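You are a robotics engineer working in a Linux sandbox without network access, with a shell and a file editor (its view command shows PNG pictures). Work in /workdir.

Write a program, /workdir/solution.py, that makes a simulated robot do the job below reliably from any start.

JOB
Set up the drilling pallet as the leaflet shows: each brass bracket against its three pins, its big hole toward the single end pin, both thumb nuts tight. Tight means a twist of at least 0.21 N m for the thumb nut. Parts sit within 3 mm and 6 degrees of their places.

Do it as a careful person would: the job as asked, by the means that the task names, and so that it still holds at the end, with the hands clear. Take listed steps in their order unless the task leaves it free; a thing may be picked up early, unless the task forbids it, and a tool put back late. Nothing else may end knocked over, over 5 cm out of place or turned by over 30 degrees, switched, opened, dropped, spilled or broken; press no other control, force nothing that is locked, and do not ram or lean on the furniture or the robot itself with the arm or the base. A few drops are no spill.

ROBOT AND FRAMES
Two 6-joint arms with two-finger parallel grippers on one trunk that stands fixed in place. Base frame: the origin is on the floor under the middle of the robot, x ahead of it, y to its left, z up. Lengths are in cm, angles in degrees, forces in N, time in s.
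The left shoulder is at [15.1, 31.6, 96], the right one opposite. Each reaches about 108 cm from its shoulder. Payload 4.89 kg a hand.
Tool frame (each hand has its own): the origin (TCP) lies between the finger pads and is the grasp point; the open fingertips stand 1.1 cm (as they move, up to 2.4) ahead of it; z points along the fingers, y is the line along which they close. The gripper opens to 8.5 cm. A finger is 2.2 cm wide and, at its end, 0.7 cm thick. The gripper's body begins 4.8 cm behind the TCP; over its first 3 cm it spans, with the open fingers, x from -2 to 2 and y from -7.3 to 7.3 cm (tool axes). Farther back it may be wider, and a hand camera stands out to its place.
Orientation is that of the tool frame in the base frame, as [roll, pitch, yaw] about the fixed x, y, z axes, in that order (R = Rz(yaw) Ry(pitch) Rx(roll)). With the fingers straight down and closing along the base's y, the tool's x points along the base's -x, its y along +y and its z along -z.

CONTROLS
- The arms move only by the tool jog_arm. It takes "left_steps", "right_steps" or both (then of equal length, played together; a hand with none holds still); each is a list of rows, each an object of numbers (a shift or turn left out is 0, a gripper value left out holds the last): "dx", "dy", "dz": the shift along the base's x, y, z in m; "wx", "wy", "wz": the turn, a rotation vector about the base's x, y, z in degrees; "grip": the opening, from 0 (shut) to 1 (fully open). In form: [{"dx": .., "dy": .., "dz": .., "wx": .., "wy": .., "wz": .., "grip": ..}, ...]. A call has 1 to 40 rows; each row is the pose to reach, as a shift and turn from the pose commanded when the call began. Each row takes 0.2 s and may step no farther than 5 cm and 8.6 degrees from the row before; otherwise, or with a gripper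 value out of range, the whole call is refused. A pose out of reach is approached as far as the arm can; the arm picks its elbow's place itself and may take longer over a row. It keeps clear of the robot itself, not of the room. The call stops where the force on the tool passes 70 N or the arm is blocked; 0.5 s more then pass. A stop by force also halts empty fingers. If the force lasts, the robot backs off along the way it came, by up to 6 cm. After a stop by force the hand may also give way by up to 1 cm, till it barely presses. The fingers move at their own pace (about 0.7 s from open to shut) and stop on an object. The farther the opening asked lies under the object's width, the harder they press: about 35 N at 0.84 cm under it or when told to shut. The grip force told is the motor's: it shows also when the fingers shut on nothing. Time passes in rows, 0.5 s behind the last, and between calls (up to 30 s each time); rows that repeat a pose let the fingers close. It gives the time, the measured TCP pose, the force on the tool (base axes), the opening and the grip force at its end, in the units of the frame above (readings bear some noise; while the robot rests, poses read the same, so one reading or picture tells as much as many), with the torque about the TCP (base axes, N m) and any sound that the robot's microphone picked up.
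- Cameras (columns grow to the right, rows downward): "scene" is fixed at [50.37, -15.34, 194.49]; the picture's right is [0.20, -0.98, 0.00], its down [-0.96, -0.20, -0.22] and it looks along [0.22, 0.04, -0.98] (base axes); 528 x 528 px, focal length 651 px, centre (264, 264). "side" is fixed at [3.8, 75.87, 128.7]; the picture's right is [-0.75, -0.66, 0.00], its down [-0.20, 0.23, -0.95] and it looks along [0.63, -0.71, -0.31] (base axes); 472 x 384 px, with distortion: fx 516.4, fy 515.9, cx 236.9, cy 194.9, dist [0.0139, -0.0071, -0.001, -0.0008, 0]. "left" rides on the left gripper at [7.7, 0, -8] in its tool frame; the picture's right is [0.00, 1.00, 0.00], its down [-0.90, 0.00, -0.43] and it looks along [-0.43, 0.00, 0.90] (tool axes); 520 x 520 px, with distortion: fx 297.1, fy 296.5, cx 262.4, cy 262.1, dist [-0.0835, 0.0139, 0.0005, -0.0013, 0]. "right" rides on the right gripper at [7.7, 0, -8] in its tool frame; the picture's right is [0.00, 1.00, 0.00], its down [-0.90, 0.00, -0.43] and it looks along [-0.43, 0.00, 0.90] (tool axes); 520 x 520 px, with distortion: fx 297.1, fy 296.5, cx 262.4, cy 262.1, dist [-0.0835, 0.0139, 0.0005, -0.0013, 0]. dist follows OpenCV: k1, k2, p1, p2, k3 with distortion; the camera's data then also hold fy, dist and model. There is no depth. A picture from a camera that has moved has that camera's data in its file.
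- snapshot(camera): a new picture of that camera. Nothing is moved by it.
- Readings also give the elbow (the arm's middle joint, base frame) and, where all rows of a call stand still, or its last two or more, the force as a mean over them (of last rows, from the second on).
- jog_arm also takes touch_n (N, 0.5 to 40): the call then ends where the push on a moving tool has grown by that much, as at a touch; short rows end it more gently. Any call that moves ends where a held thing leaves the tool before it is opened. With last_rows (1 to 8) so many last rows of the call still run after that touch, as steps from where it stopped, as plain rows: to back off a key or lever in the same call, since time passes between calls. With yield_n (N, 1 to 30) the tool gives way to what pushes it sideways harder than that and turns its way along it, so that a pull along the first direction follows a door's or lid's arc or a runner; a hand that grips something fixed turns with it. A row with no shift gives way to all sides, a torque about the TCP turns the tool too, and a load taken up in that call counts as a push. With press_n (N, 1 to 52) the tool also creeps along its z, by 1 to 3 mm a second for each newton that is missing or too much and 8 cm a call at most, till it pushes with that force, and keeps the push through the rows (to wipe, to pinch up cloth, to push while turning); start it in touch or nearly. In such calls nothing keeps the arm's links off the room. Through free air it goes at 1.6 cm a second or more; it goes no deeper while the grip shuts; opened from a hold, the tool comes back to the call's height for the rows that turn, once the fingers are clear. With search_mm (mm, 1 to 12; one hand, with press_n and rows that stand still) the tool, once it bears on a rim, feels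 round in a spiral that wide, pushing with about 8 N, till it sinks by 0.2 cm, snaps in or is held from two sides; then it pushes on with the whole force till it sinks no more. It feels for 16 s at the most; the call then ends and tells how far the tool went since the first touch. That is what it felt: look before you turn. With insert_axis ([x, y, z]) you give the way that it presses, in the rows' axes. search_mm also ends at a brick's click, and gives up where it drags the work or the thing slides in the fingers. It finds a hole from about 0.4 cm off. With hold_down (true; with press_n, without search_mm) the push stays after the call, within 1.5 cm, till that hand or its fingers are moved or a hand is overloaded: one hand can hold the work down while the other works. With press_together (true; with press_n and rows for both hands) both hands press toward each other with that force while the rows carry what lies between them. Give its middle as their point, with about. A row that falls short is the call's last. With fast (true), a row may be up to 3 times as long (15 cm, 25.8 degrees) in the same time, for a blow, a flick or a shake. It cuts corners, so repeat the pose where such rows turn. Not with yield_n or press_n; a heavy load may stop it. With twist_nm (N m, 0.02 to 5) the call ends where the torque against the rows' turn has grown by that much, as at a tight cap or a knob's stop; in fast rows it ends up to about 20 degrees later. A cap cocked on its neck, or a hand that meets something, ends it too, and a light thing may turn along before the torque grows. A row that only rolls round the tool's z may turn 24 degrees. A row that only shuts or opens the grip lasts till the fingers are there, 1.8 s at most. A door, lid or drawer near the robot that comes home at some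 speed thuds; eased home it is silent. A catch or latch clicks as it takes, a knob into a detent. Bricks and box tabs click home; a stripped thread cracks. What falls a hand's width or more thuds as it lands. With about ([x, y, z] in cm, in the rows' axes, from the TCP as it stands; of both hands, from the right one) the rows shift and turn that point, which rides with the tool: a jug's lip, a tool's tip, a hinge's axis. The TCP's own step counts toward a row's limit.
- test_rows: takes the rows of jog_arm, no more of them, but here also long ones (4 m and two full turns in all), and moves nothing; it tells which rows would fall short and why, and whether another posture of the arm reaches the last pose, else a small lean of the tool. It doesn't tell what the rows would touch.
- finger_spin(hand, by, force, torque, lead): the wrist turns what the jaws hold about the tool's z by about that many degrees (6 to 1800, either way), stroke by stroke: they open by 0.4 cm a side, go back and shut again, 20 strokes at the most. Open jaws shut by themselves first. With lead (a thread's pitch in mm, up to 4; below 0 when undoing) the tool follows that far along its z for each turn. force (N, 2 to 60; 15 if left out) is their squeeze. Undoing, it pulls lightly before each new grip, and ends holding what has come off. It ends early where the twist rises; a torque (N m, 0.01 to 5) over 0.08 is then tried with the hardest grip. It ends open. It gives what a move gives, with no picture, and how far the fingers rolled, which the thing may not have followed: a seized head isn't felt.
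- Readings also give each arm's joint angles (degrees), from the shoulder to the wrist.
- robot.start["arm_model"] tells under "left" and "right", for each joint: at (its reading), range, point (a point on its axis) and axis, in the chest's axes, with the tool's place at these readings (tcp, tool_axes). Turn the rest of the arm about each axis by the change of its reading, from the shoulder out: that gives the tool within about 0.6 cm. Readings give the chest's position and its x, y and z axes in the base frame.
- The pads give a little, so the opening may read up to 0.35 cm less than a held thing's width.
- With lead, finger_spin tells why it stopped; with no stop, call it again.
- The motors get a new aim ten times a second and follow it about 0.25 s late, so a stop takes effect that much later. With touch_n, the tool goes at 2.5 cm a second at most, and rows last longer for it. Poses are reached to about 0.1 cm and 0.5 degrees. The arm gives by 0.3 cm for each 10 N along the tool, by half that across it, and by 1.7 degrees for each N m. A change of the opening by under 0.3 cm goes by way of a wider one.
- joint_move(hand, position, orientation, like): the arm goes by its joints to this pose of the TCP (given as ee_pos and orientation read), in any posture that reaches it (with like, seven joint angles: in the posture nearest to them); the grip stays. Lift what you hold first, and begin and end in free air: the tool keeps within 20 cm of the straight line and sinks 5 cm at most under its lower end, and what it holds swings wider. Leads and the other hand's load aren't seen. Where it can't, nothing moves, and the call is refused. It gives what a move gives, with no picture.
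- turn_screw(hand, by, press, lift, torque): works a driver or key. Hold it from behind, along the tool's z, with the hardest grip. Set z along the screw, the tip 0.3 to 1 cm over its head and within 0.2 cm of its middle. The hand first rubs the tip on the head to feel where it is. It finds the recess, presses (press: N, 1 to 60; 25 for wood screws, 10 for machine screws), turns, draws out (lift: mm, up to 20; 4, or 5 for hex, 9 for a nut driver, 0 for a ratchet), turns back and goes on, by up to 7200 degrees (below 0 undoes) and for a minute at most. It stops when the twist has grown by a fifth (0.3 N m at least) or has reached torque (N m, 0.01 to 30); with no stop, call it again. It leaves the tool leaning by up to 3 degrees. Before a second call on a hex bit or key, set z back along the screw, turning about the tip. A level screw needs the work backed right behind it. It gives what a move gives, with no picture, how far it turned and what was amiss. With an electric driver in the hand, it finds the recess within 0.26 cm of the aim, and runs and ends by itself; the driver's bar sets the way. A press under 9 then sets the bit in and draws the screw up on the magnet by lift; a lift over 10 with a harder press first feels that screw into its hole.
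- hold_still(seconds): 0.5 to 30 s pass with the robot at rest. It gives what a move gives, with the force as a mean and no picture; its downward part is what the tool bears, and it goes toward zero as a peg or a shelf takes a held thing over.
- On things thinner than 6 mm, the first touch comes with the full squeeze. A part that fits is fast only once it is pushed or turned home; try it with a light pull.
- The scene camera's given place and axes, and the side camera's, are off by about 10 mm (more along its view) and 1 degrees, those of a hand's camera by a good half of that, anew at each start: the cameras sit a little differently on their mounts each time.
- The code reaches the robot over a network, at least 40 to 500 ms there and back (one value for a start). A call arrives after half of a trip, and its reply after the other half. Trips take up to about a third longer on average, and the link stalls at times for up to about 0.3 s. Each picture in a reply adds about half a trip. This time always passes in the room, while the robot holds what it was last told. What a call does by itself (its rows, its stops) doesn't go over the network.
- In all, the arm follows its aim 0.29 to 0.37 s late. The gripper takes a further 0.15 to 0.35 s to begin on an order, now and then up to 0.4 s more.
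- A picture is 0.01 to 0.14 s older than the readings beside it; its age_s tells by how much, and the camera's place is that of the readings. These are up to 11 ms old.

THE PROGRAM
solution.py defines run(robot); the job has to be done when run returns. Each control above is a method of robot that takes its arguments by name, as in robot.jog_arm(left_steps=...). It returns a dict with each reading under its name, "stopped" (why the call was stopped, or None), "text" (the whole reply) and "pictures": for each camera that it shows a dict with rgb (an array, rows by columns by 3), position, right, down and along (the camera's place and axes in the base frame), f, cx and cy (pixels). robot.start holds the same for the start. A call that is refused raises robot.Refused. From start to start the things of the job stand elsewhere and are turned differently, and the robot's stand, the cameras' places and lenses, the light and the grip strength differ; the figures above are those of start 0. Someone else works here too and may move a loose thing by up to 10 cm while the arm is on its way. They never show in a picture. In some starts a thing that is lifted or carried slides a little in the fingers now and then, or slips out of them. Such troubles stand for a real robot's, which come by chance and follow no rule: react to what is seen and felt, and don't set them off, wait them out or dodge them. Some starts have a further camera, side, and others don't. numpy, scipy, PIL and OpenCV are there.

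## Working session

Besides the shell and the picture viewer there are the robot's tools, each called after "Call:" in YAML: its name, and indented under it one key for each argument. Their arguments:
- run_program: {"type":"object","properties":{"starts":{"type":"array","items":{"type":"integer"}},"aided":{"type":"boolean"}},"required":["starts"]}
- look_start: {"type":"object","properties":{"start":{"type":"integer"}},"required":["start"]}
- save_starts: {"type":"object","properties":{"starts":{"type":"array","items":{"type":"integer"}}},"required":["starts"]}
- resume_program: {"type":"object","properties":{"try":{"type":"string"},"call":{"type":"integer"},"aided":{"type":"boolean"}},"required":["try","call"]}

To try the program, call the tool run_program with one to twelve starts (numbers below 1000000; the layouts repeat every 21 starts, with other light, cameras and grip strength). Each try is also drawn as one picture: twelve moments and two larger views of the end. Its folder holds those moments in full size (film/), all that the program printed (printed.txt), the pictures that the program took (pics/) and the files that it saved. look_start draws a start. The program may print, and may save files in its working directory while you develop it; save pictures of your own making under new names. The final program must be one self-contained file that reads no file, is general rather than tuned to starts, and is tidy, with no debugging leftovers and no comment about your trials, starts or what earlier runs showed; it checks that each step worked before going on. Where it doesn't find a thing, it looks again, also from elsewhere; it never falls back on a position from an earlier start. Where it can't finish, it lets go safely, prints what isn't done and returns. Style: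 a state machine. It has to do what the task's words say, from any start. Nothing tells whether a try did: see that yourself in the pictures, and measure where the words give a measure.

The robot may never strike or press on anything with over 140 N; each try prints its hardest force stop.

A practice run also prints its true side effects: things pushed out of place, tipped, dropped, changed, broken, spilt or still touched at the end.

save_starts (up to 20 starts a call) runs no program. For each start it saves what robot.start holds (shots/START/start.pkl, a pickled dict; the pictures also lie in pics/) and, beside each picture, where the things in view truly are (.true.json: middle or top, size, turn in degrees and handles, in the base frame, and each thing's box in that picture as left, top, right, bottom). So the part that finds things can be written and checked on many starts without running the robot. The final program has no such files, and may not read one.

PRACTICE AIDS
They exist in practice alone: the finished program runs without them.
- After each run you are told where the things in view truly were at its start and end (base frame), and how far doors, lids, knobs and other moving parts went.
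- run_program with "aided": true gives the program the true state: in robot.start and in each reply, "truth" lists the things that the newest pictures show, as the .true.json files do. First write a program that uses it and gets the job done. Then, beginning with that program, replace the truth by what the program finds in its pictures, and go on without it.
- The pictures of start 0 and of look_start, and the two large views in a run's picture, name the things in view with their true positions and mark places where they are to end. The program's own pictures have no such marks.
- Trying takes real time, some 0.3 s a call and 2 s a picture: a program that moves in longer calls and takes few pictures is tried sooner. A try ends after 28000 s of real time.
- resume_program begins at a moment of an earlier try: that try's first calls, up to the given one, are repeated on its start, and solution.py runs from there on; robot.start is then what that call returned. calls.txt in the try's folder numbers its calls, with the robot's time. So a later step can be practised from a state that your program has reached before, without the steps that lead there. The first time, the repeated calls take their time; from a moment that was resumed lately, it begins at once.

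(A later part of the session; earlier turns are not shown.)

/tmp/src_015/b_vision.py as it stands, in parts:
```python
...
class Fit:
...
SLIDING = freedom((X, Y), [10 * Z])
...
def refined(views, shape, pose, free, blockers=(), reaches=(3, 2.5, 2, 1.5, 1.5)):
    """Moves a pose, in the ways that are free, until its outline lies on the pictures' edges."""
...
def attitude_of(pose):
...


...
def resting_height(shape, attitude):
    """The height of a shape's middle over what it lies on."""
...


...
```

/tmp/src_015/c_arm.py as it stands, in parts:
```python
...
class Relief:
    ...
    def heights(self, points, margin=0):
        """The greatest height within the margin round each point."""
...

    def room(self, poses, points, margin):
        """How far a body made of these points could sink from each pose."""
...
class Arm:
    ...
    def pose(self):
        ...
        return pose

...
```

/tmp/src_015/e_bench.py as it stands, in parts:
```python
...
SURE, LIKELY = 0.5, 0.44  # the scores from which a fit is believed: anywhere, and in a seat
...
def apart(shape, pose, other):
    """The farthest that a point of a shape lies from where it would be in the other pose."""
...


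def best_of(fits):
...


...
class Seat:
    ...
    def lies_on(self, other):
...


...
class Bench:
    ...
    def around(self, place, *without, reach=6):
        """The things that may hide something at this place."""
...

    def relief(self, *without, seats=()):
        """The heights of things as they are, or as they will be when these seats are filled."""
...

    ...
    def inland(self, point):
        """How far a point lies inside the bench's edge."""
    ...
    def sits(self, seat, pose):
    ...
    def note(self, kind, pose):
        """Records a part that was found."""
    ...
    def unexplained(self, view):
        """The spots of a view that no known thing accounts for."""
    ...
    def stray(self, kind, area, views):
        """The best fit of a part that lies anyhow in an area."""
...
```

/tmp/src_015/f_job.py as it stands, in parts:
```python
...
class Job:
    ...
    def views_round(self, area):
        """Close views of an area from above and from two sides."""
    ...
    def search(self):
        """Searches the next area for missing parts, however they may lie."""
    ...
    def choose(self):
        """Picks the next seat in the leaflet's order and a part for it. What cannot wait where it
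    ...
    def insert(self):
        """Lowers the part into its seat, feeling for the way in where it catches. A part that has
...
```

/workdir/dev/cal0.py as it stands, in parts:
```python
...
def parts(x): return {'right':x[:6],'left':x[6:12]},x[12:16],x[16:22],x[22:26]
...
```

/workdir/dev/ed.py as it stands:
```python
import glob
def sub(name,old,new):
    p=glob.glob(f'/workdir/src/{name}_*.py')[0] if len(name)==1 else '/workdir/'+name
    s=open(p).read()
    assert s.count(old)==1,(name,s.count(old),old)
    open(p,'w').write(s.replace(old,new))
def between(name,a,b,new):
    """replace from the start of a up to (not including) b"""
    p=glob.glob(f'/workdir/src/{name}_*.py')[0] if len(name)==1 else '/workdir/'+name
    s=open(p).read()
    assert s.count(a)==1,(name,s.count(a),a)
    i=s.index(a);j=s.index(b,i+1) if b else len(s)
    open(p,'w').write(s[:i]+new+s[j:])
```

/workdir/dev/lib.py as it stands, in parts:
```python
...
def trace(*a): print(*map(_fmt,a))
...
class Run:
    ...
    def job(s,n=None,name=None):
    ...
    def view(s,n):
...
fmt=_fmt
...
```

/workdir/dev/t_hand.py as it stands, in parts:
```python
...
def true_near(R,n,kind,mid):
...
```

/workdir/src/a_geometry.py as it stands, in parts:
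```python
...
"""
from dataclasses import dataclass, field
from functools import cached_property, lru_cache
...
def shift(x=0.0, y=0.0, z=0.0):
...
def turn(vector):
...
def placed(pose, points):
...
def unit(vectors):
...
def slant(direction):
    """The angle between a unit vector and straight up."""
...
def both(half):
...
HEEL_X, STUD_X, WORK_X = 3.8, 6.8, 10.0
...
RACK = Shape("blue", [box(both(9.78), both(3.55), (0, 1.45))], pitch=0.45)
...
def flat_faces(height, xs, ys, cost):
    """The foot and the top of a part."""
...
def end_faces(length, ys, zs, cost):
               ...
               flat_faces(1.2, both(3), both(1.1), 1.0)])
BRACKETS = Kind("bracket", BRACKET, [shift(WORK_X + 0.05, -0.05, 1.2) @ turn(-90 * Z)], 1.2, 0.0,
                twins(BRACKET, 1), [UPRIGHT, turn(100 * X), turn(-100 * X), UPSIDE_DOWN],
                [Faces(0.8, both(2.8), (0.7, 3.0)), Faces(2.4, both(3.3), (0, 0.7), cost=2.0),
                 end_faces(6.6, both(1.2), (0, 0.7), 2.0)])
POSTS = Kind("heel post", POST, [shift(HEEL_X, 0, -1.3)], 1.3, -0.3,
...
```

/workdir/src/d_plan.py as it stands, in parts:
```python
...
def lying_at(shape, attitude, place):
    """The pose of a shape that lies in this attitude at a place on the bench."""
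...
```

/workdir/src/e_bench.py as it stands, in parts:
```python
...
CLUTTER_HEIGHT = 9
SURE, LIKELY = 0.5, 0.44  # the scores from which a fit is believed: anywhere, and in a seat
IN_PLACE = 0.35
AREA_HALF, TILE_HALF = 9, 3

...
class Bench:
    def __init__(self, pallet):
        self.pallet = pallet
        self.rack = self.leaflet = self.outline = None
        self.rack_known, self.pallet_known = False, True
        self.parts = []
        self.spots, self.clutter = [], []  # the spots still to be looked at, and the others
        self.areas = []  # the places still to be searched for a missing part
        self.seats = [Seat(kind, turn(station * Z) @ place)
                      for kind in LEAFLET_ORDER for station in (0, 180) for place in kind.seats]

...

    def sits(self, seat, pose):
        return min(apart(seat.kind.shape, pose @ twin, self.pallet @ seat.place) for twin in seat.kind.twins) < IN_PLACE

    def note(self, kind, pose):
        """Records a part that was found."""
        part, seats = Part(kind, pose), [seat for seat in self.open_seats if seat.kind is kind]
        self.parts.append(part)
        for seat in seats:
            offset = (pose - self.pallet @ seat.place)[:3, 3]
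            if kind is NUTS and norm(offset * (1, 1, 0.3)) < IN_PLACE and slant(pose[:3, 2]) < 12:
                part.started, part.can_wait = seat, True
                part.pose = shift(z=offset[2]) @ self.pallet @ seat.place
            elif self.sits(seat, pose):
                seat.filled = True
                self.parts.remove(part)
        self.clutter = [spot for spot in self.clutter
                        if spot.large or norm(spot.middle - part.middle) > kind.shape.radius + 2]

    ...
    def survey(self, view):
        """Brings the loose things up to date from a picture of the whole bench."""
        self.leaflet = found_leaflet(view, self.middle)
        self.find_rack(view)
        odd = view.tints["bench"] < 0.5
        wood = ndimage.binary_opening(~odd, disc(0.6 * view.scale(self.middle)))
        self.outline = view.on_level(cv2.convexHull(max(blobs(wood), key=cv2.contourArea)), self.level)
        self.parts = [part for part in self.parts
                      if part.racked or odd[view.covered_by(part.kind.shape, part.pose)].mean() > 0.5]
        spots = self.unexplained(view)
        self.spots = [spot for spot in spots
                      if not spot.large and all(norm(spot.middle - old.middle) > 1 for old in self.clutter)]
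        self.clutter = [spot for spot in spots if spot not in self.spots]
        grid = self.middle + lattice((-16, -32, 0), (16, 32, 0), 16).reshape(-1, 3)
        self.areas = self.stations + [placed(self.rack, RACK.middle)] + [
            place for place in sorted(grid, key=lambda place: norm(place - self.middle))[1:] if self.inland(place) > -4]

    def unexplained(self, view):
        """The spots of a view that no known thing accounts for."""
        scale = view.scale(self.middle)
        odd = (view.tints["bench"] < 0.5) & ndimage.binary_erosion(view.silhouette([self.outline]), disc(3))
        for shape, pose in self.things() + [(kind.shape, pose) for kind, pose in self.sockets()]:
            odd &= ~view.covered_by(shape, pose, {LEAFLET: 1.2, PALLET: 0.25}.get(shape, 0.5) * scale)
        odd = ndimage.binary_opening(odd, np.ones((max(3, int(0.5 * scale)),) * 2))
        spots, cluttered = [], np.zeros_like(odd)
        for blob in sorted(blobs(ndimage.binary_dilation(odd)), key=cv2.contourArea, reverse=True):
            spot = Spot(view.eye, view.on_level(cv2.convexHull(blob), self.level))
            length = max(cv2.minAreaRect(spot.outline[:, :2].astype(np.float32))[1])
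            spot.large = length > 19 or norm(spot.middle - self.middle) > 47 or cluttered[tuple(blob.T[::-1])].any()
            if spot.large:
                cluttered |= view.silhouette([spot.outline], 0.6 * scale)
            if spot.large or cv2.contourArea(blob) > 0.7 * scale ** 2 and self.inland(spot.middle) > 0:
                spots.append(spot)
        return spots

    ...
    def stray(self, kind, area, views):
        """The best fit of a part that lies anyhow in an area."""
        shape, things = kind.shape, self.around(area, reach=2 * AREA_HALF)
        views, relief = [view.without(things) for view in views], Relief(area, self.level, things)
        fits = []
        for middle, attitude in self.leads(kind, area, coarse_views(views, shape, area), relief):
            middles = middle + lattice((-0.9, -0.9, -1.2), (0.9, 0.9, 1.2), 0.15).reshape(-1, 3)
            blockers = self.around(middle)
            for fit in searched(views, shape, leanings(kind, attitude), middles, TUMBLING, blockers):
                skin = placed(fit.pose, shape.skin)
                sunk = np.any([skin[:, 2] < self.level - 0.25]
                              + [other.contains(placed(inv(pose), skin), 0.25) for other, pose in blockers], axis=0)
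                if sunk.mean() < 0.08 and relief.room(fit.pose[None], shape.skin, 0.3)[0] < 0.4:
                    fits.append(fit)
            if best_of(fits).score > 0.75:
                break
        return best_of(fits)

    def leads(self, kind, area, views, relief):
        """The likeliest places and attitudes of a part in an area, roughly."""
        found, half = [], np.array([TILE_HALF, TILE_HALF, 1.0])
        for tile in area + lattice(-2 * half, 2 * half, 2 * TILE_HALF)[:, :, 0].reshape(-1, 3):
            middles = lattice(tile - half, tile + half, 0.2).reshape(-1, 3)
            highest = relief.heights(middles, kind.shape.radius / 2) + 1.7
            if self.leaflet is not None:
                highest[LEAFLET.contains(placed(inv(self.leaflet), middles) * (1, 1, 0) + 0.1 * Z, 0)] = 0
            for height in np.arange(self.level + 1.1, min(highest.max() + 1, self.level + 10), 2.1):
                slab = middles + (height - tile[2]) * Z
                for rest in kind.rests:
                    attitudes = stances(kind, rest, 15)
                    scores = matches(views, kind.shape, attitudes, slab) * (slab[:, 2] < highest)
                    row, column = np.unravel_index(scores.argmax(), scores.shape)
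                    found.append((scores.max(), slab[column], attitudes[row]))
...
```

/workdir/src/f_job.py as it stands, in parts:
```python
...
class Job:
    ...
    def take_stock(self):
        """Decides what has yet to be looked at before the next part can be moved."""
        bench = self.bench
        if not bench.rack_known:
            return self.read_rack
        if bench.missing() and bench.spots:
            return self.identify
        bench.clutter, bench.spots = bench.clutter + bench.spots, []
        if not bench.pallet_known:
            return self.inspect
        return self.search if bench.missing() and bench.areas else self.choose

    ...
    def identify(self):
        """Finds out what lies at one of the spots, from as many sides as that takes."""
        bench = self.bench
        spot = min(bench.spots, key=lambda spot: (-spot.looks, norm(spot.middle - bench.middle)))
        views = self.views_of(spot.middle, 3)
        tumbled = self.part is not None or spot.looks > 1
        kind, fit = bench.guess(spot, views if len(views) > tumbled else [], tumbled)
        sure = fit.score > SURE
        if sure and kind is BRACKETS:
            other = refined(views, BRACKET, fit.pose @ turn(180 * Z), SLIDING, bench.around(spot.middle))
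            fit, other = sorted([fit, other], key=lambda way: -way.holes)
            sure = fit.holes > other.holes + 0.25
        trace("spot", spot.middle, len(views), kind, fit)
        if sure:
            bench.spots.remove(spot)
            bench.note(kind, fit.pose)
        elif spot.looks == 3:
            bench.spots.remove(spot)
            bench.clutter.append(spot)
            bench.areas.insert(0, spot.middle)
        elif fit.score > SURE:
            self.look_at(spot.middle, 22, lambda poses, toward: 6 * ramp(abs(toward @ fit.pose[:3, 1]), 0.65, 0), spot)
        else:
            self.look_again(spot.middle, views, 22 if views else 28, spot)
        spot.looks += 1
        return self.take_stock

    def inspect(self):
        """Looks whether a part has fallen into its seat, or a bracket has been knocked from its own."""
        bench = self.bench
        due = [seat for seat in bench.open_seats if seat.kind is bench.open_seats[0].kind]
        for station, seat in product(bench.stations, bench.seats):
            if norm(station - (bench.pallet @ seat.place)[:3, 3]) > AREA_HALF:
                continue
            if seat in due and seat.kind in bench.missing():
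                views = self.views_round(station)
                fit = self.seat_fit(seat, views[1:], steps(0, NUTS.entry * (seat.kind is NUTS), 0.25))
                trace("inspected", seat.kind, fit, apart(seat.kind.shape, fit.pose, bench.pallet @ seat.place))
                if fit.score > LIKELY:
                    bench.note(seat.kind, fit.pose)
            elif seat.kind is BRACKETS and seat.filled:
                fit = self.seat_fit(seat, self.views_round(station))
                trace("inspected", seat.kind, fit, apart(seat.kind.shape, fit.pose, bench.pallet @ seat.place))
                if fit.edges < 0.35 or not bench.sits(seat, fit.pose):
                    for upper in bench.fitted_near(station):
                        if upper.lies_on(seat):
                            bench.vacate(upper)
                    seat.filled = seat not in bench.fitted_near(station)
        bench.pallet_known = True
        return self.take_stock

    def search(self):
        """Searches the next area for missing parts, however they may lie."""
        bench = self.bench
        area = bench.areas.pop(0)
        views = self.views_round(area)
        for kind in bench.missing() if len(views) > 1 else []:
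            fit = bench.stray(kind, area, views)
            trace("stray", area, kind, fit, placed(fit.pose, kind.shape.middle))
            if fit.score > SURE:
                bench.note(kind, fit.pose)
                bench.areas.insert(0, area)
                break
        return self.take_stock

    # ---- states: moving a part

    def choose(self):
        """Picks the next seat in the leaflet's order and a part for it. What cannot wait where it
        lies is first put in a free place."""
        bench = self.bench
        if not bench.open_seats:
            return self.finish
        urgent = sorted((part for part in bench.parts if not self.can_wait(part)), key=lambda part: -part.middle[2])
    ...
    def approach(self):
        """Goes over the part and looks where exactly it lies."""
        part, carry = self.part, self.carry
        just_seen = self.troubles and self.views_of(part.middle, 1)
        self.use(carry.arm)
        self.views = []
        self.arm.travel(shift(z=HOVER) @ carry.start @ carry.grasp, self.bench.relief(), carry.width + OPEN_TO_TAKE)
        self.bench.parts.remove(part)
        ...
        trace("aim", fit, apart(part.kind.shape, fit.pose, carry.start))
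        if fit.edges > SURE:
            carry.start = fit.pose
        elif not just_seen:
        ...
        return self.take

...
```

```bash
cd /workdir/dev && cat > t.py <<'EOF'
from ed import *
sub('a','''                 end_faces(6.6, both(1.2), (0, 0.7), 2.0)])''','''                 end_faces(6.6, both(1.2), (0, 0.7), 2.0), flat_faces(3.0, both(1.8), both(0.4), 2.0)])''')
sub('a','shift(WORK_X + 0.05, -0.05, 1.2)','shift(WORK_X + 0.08, -0.08, 1.2)')
between('e','SURE, LIKELY =','AREA_HALF,','''CERTAIN, SURE, LIKELY, POSSIBLE = 0.62, 0.5, 0.44, 0.37  # grades of a fit's score
IN_PLACE, AGAINST_PINS = 0.35, 0.25
''')
between('e','    def sits(','    def note(','''    def sits(self, seat, pose):
        bare = seat.kind is BRACKETS and not any(other.filled and other.lies_on(seat) for other in self.seats)
        gap = min(apart(seat.kind.shape, pose @ twin, self.pallet @ seat.place) for twin in seat.kind.twins)
        return gap < (AGAINST_PINS if bare else IN_PLACE)

''')
sub('e','            elif self.sits(seat, pose):','            elif kind is not BRACKETS and self.sits(seat, pose):')
sub('e','''        self.areas = []  # the places still to be searched for a missing part
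''','''        self.searches = []  # still to be made for a missing part: the areas, and the score that will do
''')
between('e','        self.areas = self.stations +','    def unexplained(','''        grid = [place for place in sorted(grid, key=lambda place: norm(place - self.middle)) if self.inland(place) > -4]
        likeliest = self.stations + [placed(self.rack, RACK.middle)]
        self.searches = [(likeliest, SURE), (grid, SURE), (likeliest, POSSIBLE)]

''')
sub('e','''            if best_of(fits).score > 0.75:
                break
        return best_of(fits)
''','''            if best_of(fits).score > 0.75:
                break
        return self.bedded(kind, best_of(fits), views, relief) if fits else Fit(shift())

    def bedded(self, kind, fit, views, relief):
        """Lays a fit that is nearly level flat on what is under it, and raises any other out of that."""
        shape, middle = kind.shape, placed(fit.pose, kind.shape.middle)
        up = min(((fit.pose @ twin)[:3, :3] @ rest[2, :3] for rest in kind.rests for twin in kind.twins), key=slant)
        attitude = turn(slant(up) * unit(np.cross(up, Z))) @ attitude_of(fit.pose)
        foot = middle[2] - resting_height(shape, attitude)
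        floor = min((self.level, self.pallet[2, 3], relief.heights(middle)), key=lambda height: abs(height - foot))
        if slant(up) < 10 and abs(floor - foot) < 0.5:
            flat = refined(views, shape, lying_at(shape, attitude, np.r_[middle[:2], floor]), SLIDING, self.around(middle))
            if flat.score > 0.85 * fit.score:
                return replace(fit, pose=flat.pose)
        sunk = -relief.room(fit.pose[None], shape.skin, 0)[0]
        return replace(fit, pose=shift(z=sunk * (0 < sunk < 0.3)) @ fit.pose)
''')
sub('a','import dataclass, field','import dataclass, field, replace')
sub('f','bench.missing() and bench.areas else','bench.missing() and bench.searches else')
sub('f','        sure = fit.score > SURE\n','        sure = fit.score > (CERTAIN if tumbled else SURE)\n')
sub('f','            bench.areas.insert(0, spot.middle)\n        elif fit.score > SURE:','            bench.searches[0][0].insert(0, spot.middle)\n        elif kind is BRACKETS and fit.score > CERTAIN:')
between('f','    def search(','    # ---- states: moving','''    def search(self):
        """Searches some areas for a missing part, however it may lie."""
        bench, kind, best = self.bench, None, Fit(shift())
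        areas, enough = bench.searches[0]
        for area in areas:
            views = self.views_round(area)
            for missing in bench.missing() if len(views) > 1 else []:
                fit = bench.stray(missing, area, views)
                trace("stray", area, missing, fit, placed(fit.pose, missing.shape.middle))
                if fit.score > best.score:
                    kind, best = missing, fit
            if best.score > CERTAIN:
                break
        if best.score > enough:
            bench.note(kind, best.pose)
        else:
            bench.searches.pop(0)
        return self.take_stock

''')
sub('f','        if fit.edges > SURE:\n','        if fit.edges > LIKELY:\n')
sub('f','if fit.edges < 0.35 or not','if fit.edges < POSSIBLE or not')
EOF
python3 t.py; cat > t_stray.py <<'EOF'
from lib import *
from t_hand import true_near
cv2.setNumThreads(1)
for a in sys.argv[1:]:
    r,st,n=map(int,a.split(':'));R=Run(r,st);j=R.job(n,'search');b=j.bench
    p=R.job(n,'choose').bench.parts[-1];area=min(b.stations,key=lambda s:norm(s-p.middle))
    ms=[m for m in R.info if n-22<m<=n and norm(placed(R.info[m]['pose'],25*Z)-area)<3][-3:]
    f=b.stray(p.kind,area,[R.view(m) for m in ms]);t=true_near(R,ms[0],p.kind,p.middle)
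    print(a,p.kind.name,fmt(f),placed(f.pose,p.kind.shape.middle).round(2),t and (t['centre'],t['tilt']))
    b.note(p.kind,f.pose);j.choose()
EOF
python3 t_stray.py 15:2:448 15:2:368 15:5:286 15:2:156 > /tmp/p1.txt 2>&1 & python3 t_stray.py 15:8:507 15:8:422 15:8:129; wait; cat /tmp/p1.txt
```

```text
15:8:507 washer <(81.90,-20.38,76.19 y-0.0 t0.0) e0.92 h0.78 c0.77 v0.69 S0.90> [ 81.9  -20.38  76.39] ([81.9, -20.3, 76.4], 0)
CARRY washer 1.60 (81.90,-20.38,76.19 y-0.0 t0.0) right False 2.30 (72.49,-5.49,73.99 y15.0 t0.0) tool (81.15,-20.38,78.71 y180.0 t180.0) (71.77,-5.68,76.51 y-165.0 t180.0)
15:8:422 heel post <(81.76,-13.23,77.13 y-148.9 t90.0) e0.80 h0.00 c0.97 v0.95 S0.80> [ 80.14 -10.55  77.14] ([80.1, -10.5, 77.2], 90)
CARRY heel post 7.58 (81.76,-13.23,77.13 y-148.9 t90.0) right False 2.00 (73.21,-3.92,74.93 y138.4 t90.0) tool (79.86,-10.06,79.69 y121.1 t180.0) (70.00,-5.77,77.49 y-150.0 t180.0)
15:8:129 locating pin <(84.13,-29.67,76.79 y171.9 t90.0) e0.70 h0.00 c1.00 v0.97 S0.70> [ 84.4  -27.79  76.79] ([84.3, -27.8, 76.8], 90)
CARRY locating pin 9.29 (84.13,-29.67,76.79 y171.9 t90.0) right False 3.80 (70.54,-0.85,74.59 y-150.0 t90.0) tool (85.10,-27.89,78.78 y171.9 t160.0) (71.64,-2.41,76.69 y-150.0 t175.0)
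15:2:448 washer <(81.47,-10.13,76.28 y-0.1 t4.0) e0.98 h0.99 c0.89 v0.76 S0.98> [ 81.46 -10.14  76.48] ([81.5, -10.1, 76.4], 180)
CARRY washer inf (81.47,-10.13,76.28 y-0.1 t4.0)
15:2:368 washer <(84.75,-21.24,81.60 y0.0 t0.0) e0.92 h0.83 c0.73 v0.53 S0.87> [ 84.75 -21.24  81.8 ] ([84.8, -21.2, 81.8], 180)
CARRY washer 0.63 (84.75,-21.24,81.60 y0.0 t0.0) right False 2.30 (72.50,-5.50,74.00 y15.0 t0.0) tool (84.75,-21.24,84.12 y-105.0 t180.0) (72.50,-5.50,76.52 y-165.0 t180.0)
15:5:286 heel post <(83.46,-20.64,77.17 y150.5 t90.0) e0.80 h0.00 c0.97 v0.92 S0.80> [ 85.   -17.91  77.17] ([85.0, -17.9, 77.2], 90)
CARRY heel post 6.20 (83.46,-20.64,77.17 y150.5 t90.0) right False 2.00 (71.78,-7.11,74.97 y-41.6 t90.0) tool (85.03,-17.86,79.23 y-119.5 t180.0) (74.55,-5.51,77.03 y-150.0 t180.0)
15:2:156 rest block <(82.79,-8.84,76.20 y26.5 t0.0) e0.79 h0.77 c0.99 v0.96 S0.79> [82.79 -8.84 76.8 ] ([82.8, -8.8, 76.8], 0)
CARRY rest block 0.87 (82.79,-8.84,76.20 y26.5 t0.0) right False 2.20 (70.50,-5.50,74.00 y30.0 t0.0) tool (81.12,-9.68,78.73 y-153.5 t180.0) (68.88,-6.44,76.53 y-150.0 t180.0)
```

Call:
run_program:
  starts: [9,10,11,12,14]

```text
start 9: the program ran to its end; ended at 1113 s after 335 calls; force stops 0; side effects: none; picture: runs/016_start9/film.png
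truly, at the start (base frame, cm): locating pin middle [80.3, 9.4, 76.3], turned -91.0 degrees; locating pin middle [84.1, 9.4, 76.3], turned -91.0 degrees; locating pin middle [87.9, 9.4, 76.3], turned -91.0 degrees; heel post middle [75.2, -0.7, 77.1], turned -152.0 degrees; rest block middle [66.2, 11.8, 74.6], turned -52.0 degrees; brass bracket middle [70.3, -13.6, 75.8], turned -73.0 degrees; strap clamp middle [65.7, -48.0, 74.6], turned 77.0 degrees; thick washer middle [96.4, 9.3, 76.8], turned -91.0 degrees; locating pin middle [80.3, 5.4, 76.3], turned -91.0 degrees; locating pin middle [84.1, 5.4, 76.3], turned -91.0 degrees; locating pin middle [87.9, 5.4, 76.3], turned -91.0 degrees; heel post middle [73.8, -7.3, 77.1], turned 51.0 degrees; rest block middle [81.6, -44.7, 74.6], turned -80.0 degrees; brass bracket middle [65.3, -22.4, 75.8], turned -90.0 degrees; strap clamp middle [65.6, -34.6, 74.6], turned 98.0 degrees; thick washer middle [96.4, 5.3, 76.8], turned -91.0 degrees
truly, at the end (base frame, cm): locating pin middle [86.7, -9.6, 76.7], turned 167.0 degrees; locating pin middle [82.3, -9.6, 76.7], turned -135.0 degrees; locating pin middle [88.5, -11.5, 76.7], turned -180.0 degrees; heel post middle [84.5, -17.7, 78.0], turned -92.0 degrees; rest block middle [84.5, -11.5, 76.8], turned -90.0 degrees; brass bracket middle [84.4, -31.6, 79.2], turned 90.0 degrees; strap clamp middle [84.6, -28.2, 81.0], turned 90.0 degrees; thick washer middle [84.4, -14.7, 81.8], turned -96.0 degrees; locating pin middle [80.5, -31.5, 76.7], turned -135.0 degrees; locating pin middle [86.7, -33.4, 76.7], turned 167.0 degrees; locating pin middle [82.3, -33.4, 76.7], turned -45.0 degrees; heel post middle [84.5, -25.3, 78.0], turned 112.0 degrees; rest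 block middle [84.5, -31.5, 76.8], turned -90.0 degrees; brass bracket middle [84.6, -11.4, 79.2], turned -90.0 degrees; strap clamp middle [84.5, -14.7, 81.0], turned -90.0 degrees; thick washer middle [84.5, -28.3, 81.8], turned -111.0 degrees
Trouble: the bracket is not where it was
Done: the pallet is set up and both thumb nuts are tight.
calls 335 time 1112.8 cpu 133 MB 742

start 10: the program ran to its end; ended at 1272 s after 332 calls; force stops 0; side effects: none; picture: runs/016_start10/film.png
truly, at the start (base frame, cm): locating pin middle [79.2, 5.1, 76.3], turned -81.0 degrees; locating pin middle [82.9, 5.7, 76.3], turned -81.0 degrees; locating pin middle [86.7, 6.3, 76.3], turned -81.0 degrees; heel post middle [63.8, -3.2, 77.1], turned -174.0 degrees; rest block middle [94.1, -9.9, 74.6], turned -163.0 degrees; brass bracket middle [68.2, -13.1, 75.8], turned -79.0 degrees; strap clamp middle [67.4, -32.4, 74.6], turned 68.0 degrees; thick washer middle [95.1, 7.7, 76.8], turned -81.0 degrees; locating pin middle [79.8, 1.1, 76.3], turned -81.0 degrees; locating pin middle [83.6, 1.8, 76.3], turned -81.0 degrees; locating pin middle [87.3, 2.4, 76.3], turned -81.0 degrees; heel post middle [65.1, 4.4, 77.1], turned 146.0 degrees; rest block middle [97.1, -34.0, 74.6], turned 72.0 degrees; brass bracket middle [66.3, -23.9, 75.8], turned -98.0 degrees; strap clamp middle [83.7, -51.4, 74.6], turned -136.0 degrees; thick washer middle [95.7, 3.8, 76.8], turned -81.0 degrees
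truly, at the end (base frame, cm): locating pin middle [88.5, -11.5, 76.7], turned -106.0 degrees; locating pin middle [86.7, -9.7, 76.7], turned -180.0 degrees; locating pin middle [82.3, -9.7, 76.7], turned -135.0 degrees; heel post middle [84.5, -25.3, 78.0], turned -129.0 degrees; rest block middle [84.5, -11.5, 76.8], turned -90.0 degrees; brass bracket middle [84.6, -11.4, 79.2], turned -90.0 degrees; strap clamp middle [84.6, -14.8, 81.0], turned -90.0 degrees; thick washer middle [84.5, -14.8, 81.8], turned -98.0 degrees; locating pin middle [86.7, -33.4, 76.7], turned -180.0 degrees; locating pin middle [82.3, -33.4, 76.7], turned -27.0 degrees; locating pin middle [80.5, -31.5, 76.7], turned -120.0 degrees; heel post middle [84.5, -17.7, 78.0], turned -169.0 degrees; rest block middle [84.5, -31.5, 76.8], turned -90.0 degrees; brass bracket middle [84.4, -31.6, 79.2], turned 90.0 degrees; strap clamp middle [84.4, -28.3, 81.0], turned 90.0 degrees; thick washer middle [84.4, -28.4, 81.8], turned -112.0 degrees
Done: the pallet is set up and both thumb nuts are tight.
calls 332 time 1272.1 cpu 110 MB 832

start 11: the program ran to its end; ended at 1091 s after 311 calls; force stops 0; side effects: none; picture: runs/016_start11/film.png
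truly, at the start (base frame, cm): locating pin middle [81.6, 20.5, 76.3], turned -110.0 degrees; locating pin middle [85.2, 19.2, 76.3], turned -110.0 degrees; locating pin middle [88.7, 17.9, 76.3], turned -110.0 degrees; heel post middle [67.7, 13.9, 77.1], turned 154.0 degrees; rest block middle [96.9, -1.3, 74.6], turned -62.0 degrees; brass bracket middle [70.1, -18.7, 75.8], turned -64.0 degrees; strap clamp middle [78.5, -34.4, 74.6], turned -180.0 degrees; thick washer middle [96.7, 15.0, 76.8], turned -110.0 degrees; locating pin middle [80.2, 16.7, 76.3], turned -110.0 degrees; locating pin middle [83.8, 15.4, 76.3], turned -110.0 degrees; locating pin middle [87.4, 14.1, 76.3], turned -110.0 degrees; heel post middle [65.0, -1.9, 77.1], turned 30.0 degrees; rest block middle [71.7, -0.5, 74.6], turned 106.0 degrees; brass bracket middle [67.7, -28.6, 75.8], turned 60.0 degrees; strap clamp middle [92.9, -44.3, 74.6], turned -166.0 degrees; thick washer middle [95.4, 11.2, 76.8], turned -110.0 degrees
truly, at the end (base frame, cm): locating pin middle [82.3, 0.3, 76.7], turned -178.0 degrees; locating pin middle [86.7, 0.3, 76.7], turned -180.0 degrees; locating pin middle [88.5, -1.5, 76.7], turned -104.0 degrees; heel post middle [84.5, -7.7, 78.0], turned -145.0 degrees; rest block middle [84.5, -21.5, 76.8], turned 90.0 degrees; brass bracket middle [84.6, -1.4, 79.2], turned -90.0 degrees; strap clamp middle [84.5, -4.8, 81.0], turned -90.0 degrees; thick washer middle [84.5, -4.7, 81.8], turned -105.0 degrees; locating pin middle [80.5, -21.5, 76.7], turned -165.0 degrees; locating pin middle [82.3, -23.4, 76.7], turned -77.0 degrees; locating pin middle [86.7, -23.4, 76.7], turned -74.0 degrees; heel post middle [84.5, -15.3, 78.0], turned 91.0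 degrees; rest block middle [84.5, -1.5, 76.8], turned -90.0 degrees; brass bracket middle [84.4, -21.6, 79.2], turned 90.0 degrees; strap clamp middle [84.5, -18.2, 81.0], turned 90.0 degrees; thick washer middle [84.5, -18.3, 81.8], turned -157.0 degrees
Done: the pallet is set up and both thumb nuts are tight.
calls 311 time 1090.6 cpu 117 MB 824

start 12: the program ran to its end; ended at 1189 s after 355 calls; force stops 0; side effects: none; picture: runs/016_start12/film.png
truly, at the start (base frame, cm): locating pin middle [77.2, 11.1, 76.3], turned -106.0 degrees; locating pin middle [80.9, 10.0, 76.3], turned -106.0 degrees; locating pin middle [84.5, 8.9, 76.3], turned -106.0 degrees; heel post middle [68.7, 15.2, 77.1], turned -108.0 degrees; rest block middle [89.2, 18.7, 74.6], turned 58.0 degrees; brass bracket middle [70.3, -13.8, 75.8], turned -74.0 degrees; strap clamp middle [67.8, -35.7, 74.6], turned -86.0 degrees; thick washer middle [92.7, 6.5, 76.8], turned -106.0 degrees; locating pin middle [76.1, 7.2, 76.3], turned -106.0 degrees; locating pin middle [79.7, 6.2, 76.3], turned -106.0 degrees; locating pin middle [83.4, 5.1, 76.3], turned -106.0 degrees; heel post middle [82.8, 17.8, 77.1], turned -30.0 degrees; rest block middle [65.1, 3.0, 74.6], turned 105.0 degrees; brass bracket middle [69.8, -20.2, 75.8], turned -110.0 degrees; strap clamp middle [96.0, -36.3, 74.6], turned -131.0 degrees; thick washer middle [91.5, 2.7, 76.8], turned -106.0 degrees
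truly, at the end (base frame, cm): locating pin middle [86.7, -4.7, 76.7], turned -30.0 degrees; locating pin middle [82.3, -4.7, 76.7], turned -164.0 degrees; locating pin middle [88.5, -6.5, 76.7], turned -135.0 degrees; heel post middle [84.5, -20.3, 78.0], turned -77.0 degrees; rest block middle [84.5, -6.5, 76.8], turned 90.0 degrees; brass bracket middle [84.6, -6.4, 79.2], turned -90.0 degrees; strap clamp middle [84.4, -9.9, 81.0], turned -90.0 degrees; thick washer middle [84.5, -9.8, 81.8], turned -118.0 degrees; locating pin middle [80.5, -26.5, 76.7], turned -149.0 degrees; locating pin middle [86.7, -28.4, 76.7], turned 151.0 degrees; locating pin middle [82.3, -28.4, 76.7], turned 120.0 degrees; heel post middle [84.5, -12.7, 78.0], turned -13.0 degrees; rest block middle [84.5, -26.6, 76.8], turned 90.0 degrees; brass bracket middle [84.4, -26.6, 79.2], turned 90.0 degrees; strap clamp middle [84.4, -23.3, 81.0], turned 90.0 degrees; thick washer middle [84.5, -23.4, 81.8], turned -135.0 degrees
Trouble: the right arm was stopped in row 10 (right hand): the held thing left the tool
Done: the pallet is set up and both thumb nuts are tight.
calls 355 time 1188.9 cpu 124 MB 807

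start 14: the program ran to its end; ended at 1154 s after 344 calls; force stops 0; side effects: none; picture: runs/016_start14/film.png
truly, at the start (base frame, cm): locating pin middle [78.8, 9.9, 76.3], turned -73.0 degrees; locating pin middle [82.4, 11.1, 76.3], turned -73.0 degrees; locating pin middle [86.1, 12.2, 76.3], turned -73.0 degrees; heel post middle [69.2, -1.2, 77.1], turned -118.0 degrees; rest block middle [73.8, 6.0, 74.6], turned -3.0 degrees; brass bracket middle [72.6, -6.3, 75.8], turned 70.0 degrees; strap clamp middle [81.9, -46.2, 74.6], turned -38.0 degrees; thick washer middle [94.2, 14.7, 76.8], turned -73.0 degrees; locating pin middle [80.0, 6.1, 76.3], turned -73.0 degrees; locating pin middle [83.6, 7.3, 76.3], turned -73.0 degrees; locating pin middle [87.3, 8.4, 76.3], turned -73.0 degrees; heel post middle [67.5, 10.8, 77.1], turned 65.0 degrees; rest block middle [76.8, -35.0, 74.6], turned 16.0 degrees; brass bracket middle [68.9, -25.8, 75.8], turned 146.0 degrees; strap clamp middle [103.8, -46.5, 74.6], turned -161.0 degrees; thick washer middle [95.4, 10.9, 76.8], turned -73.0 degrees
truly, at the end (base frame, cm): locating pin middle [88.5, -6.5, 76.7], turned -106.0 degrees; locating pin middle [82.3, -4.7, 76.7], turned -135.0 degrees; locating pin middle [86.7, -4.7, 76.7], turned -135.0 degrees; heel post middle [84.5, -20.3, 78.0], turned -72.0 degrees; rest block middle [84.5, -6.5, 76.8], turned 90.0 degrees; brass bracket middle [84.6, -6.4, 79.2], turned -90.0 degrees; strap clamp middle [84.5, -9.9, 81.0], turned -90.0 degrees; thick washer middle [84.5, -9.8, 81.8], turned -97.0 degrees; locating pin middle [82.3, -28.4, 76.7], turned -14.0 degrees; locating pin middle [86.7, -28.4, 76.7], turned -180.0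 degrees; locating pin middle [80.5, -26.5, 76.7], turned -120.0 degrees; heel post middle [84.5, -12.7, 78.0], turned 110.0 degrees; rest block middle [84.5, -26.5, 76.8], turned 90.0 degrees; brass bracket middle [84.4, -26.6, 79.2], turned 90.0 degrees; strap clamp middle [84.4, -23.2, 81.0], turned 90.0 degrees; thick washer middle [84.4, -23.3, 81.8], turned -112.0 degrees
Trouble: the fingers missed the rest block
Done: the pallet is set up and both thumb nuts are tight.
calls 344 time 1153.9 cpu 136 MB 745
```

```bash
cd /workdir; ls; ls runs 2>/dev/null | tail; wc -l src/*.py solution.py; tail -5 /tmp/mem.txt; nproc; free -m
```

```text
dev
pics
runs
shots
solution.py
src
start0
v
014_start7
015_start2
015_start5
015_start6
015_start8
016_start10
016_start11
016_start12
016_start14
016_start9
   304 src/a_geometry.py
   451 src/b_vision.py
   251 src/c_arm.py
   198 src/d_plan.py
   309 src/e_bench.py
   520 src/f_job.py
  2117 solution.py
  4150 total
Mem:            3984         317        3727          13         128        3667
Mem:            3984         304        3747          13         112        3679
Mem:            3984         304        3747          13         112        3679
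Mem:            3984         308        3748          13         104        3676
Mem:            3984         308        3748          13         104        3676
2
               total        used        free      shared  buff/cache   available
Mem:            3984         308        3747          13         105        3676
Swap:              0           0           0
```

```bash
cd /workdir; cat dev/build.py; cat dev/lg; cat dev/tr; cp -r src /tmp/src_016
```

```text
"""build.py [final] | [extra.py ...] [resume RUN CALL [STATE]]"""
import sys,glob,re,pickle,zlib,base64
a=sys.argv[1:]
src=''.join(open(f).read() for f in sorted(glob.glob('/workdir/src/*.py')))
if a==['final']:
    src=re.sub(r'^ *trace\(.*\n','',src,flags=re.M)
else:
    src+=open('/workdir/dev/hook.py').read()
    for f in a:
        if f.endswith('.py'): src+=open(f).read()
    if 'resume' in a:
        r=a[a.index('resume')+1:]
        d='/workdir/runs/'+r[0];S=pickle.load(open(d+'/dump.pkl','rb'))['states']
        k=[k for k in S if k[0]==int(r[1])][0];print(d,k)
        src+=f"\n_RESUME=({k[0]},{(r[2] if r[2:] else k[1])!r},{base64.b64encode(zlib.compress(S[k]))!r})\n"
open('/workdir/solution.py','w').write(src)
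#!/bin/bash
# lg RUN START [from call [to call]]
f=$(ls -d /workdir/runs/$(printf %03d $1)_start$2 /workdir/runs/$(printf %03d $1)_start$2_* 2>/dev/null)/log.txt
if [ -z "$3" ]; then grep -v -e '  \.' -e '==' -e socket $f | sed 's/ tool (.*t\([0-9.]*\)) (.*t\([0-9.]*\))/ lean \1 \2/' | cut -c1-210; else awk -v a=$3 -v b=${4:-9999} '$1+0>=a && $1+0<=b' $f | grep -v -e == -e socket | sed "s/stopped in row/ST/; s/(.* hand)//; s/the force on the tool changed.*/touch/; s/; the commanded pose is now.*//; s/'//g" | cut -c1-${5:-260}; fi
#!/usr/bin/env python3
# tr RUN START : the stretches from each trouble to the next seated part, in short
import sys,glob,re
f=(glob.glob(f'/workdir/runs/{int(sys.argv[1]):03d}_start{sys.argv[2]}')+glob.glob(f'/workdir/runs/{int(sys.argv[1]):03d}_start{sys.argv[2]}_*'))[0]+'/log.txt'
on=False;o=[]
for l in open(f):
    l=l.strip()
    if 'TROUBLE' in l: on=True
    if not on or '  .' in l or '==' in l or 'socket' in l or ' cpu' in l or ' None <' in l or ' over ' in l or 'pushed' in l or ' in [' in l: continue
    m=re.search(r'inspected bracket .*S(0\.\d+)> (\S+)',l)
    if m and float(m[1])>.5 and float(m[2])<.25: continue
    if ' left <' in l: on=False
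    m=re.search(r' (aim|left|set down|inspected|stray) .*S(0\.\d+)>',l)
    if m and (float(m[2])>.6 if m[1] in('aim','left','set down') else float(m[2])<.25): continue
    l=re.sub(r' \d+s ',' ',l,count=1);l=re.sub(r' h\d\.\d+ c\d\.\d+ v\d\.\d+','',l);l=re.sub(r'\([^(]* tool \(.*t([0-9.]*)\) \(.*t([0-9.]*)\)',r'lean \1 \2',l)
    l=re.sub(r'(\d\d\.\d)\d',r'\1',l)
    if re.search(' (aim|left|set down) <',l): l=re.sub(r'<\(.*?\) ','<',l)
    print(l[:150])
```

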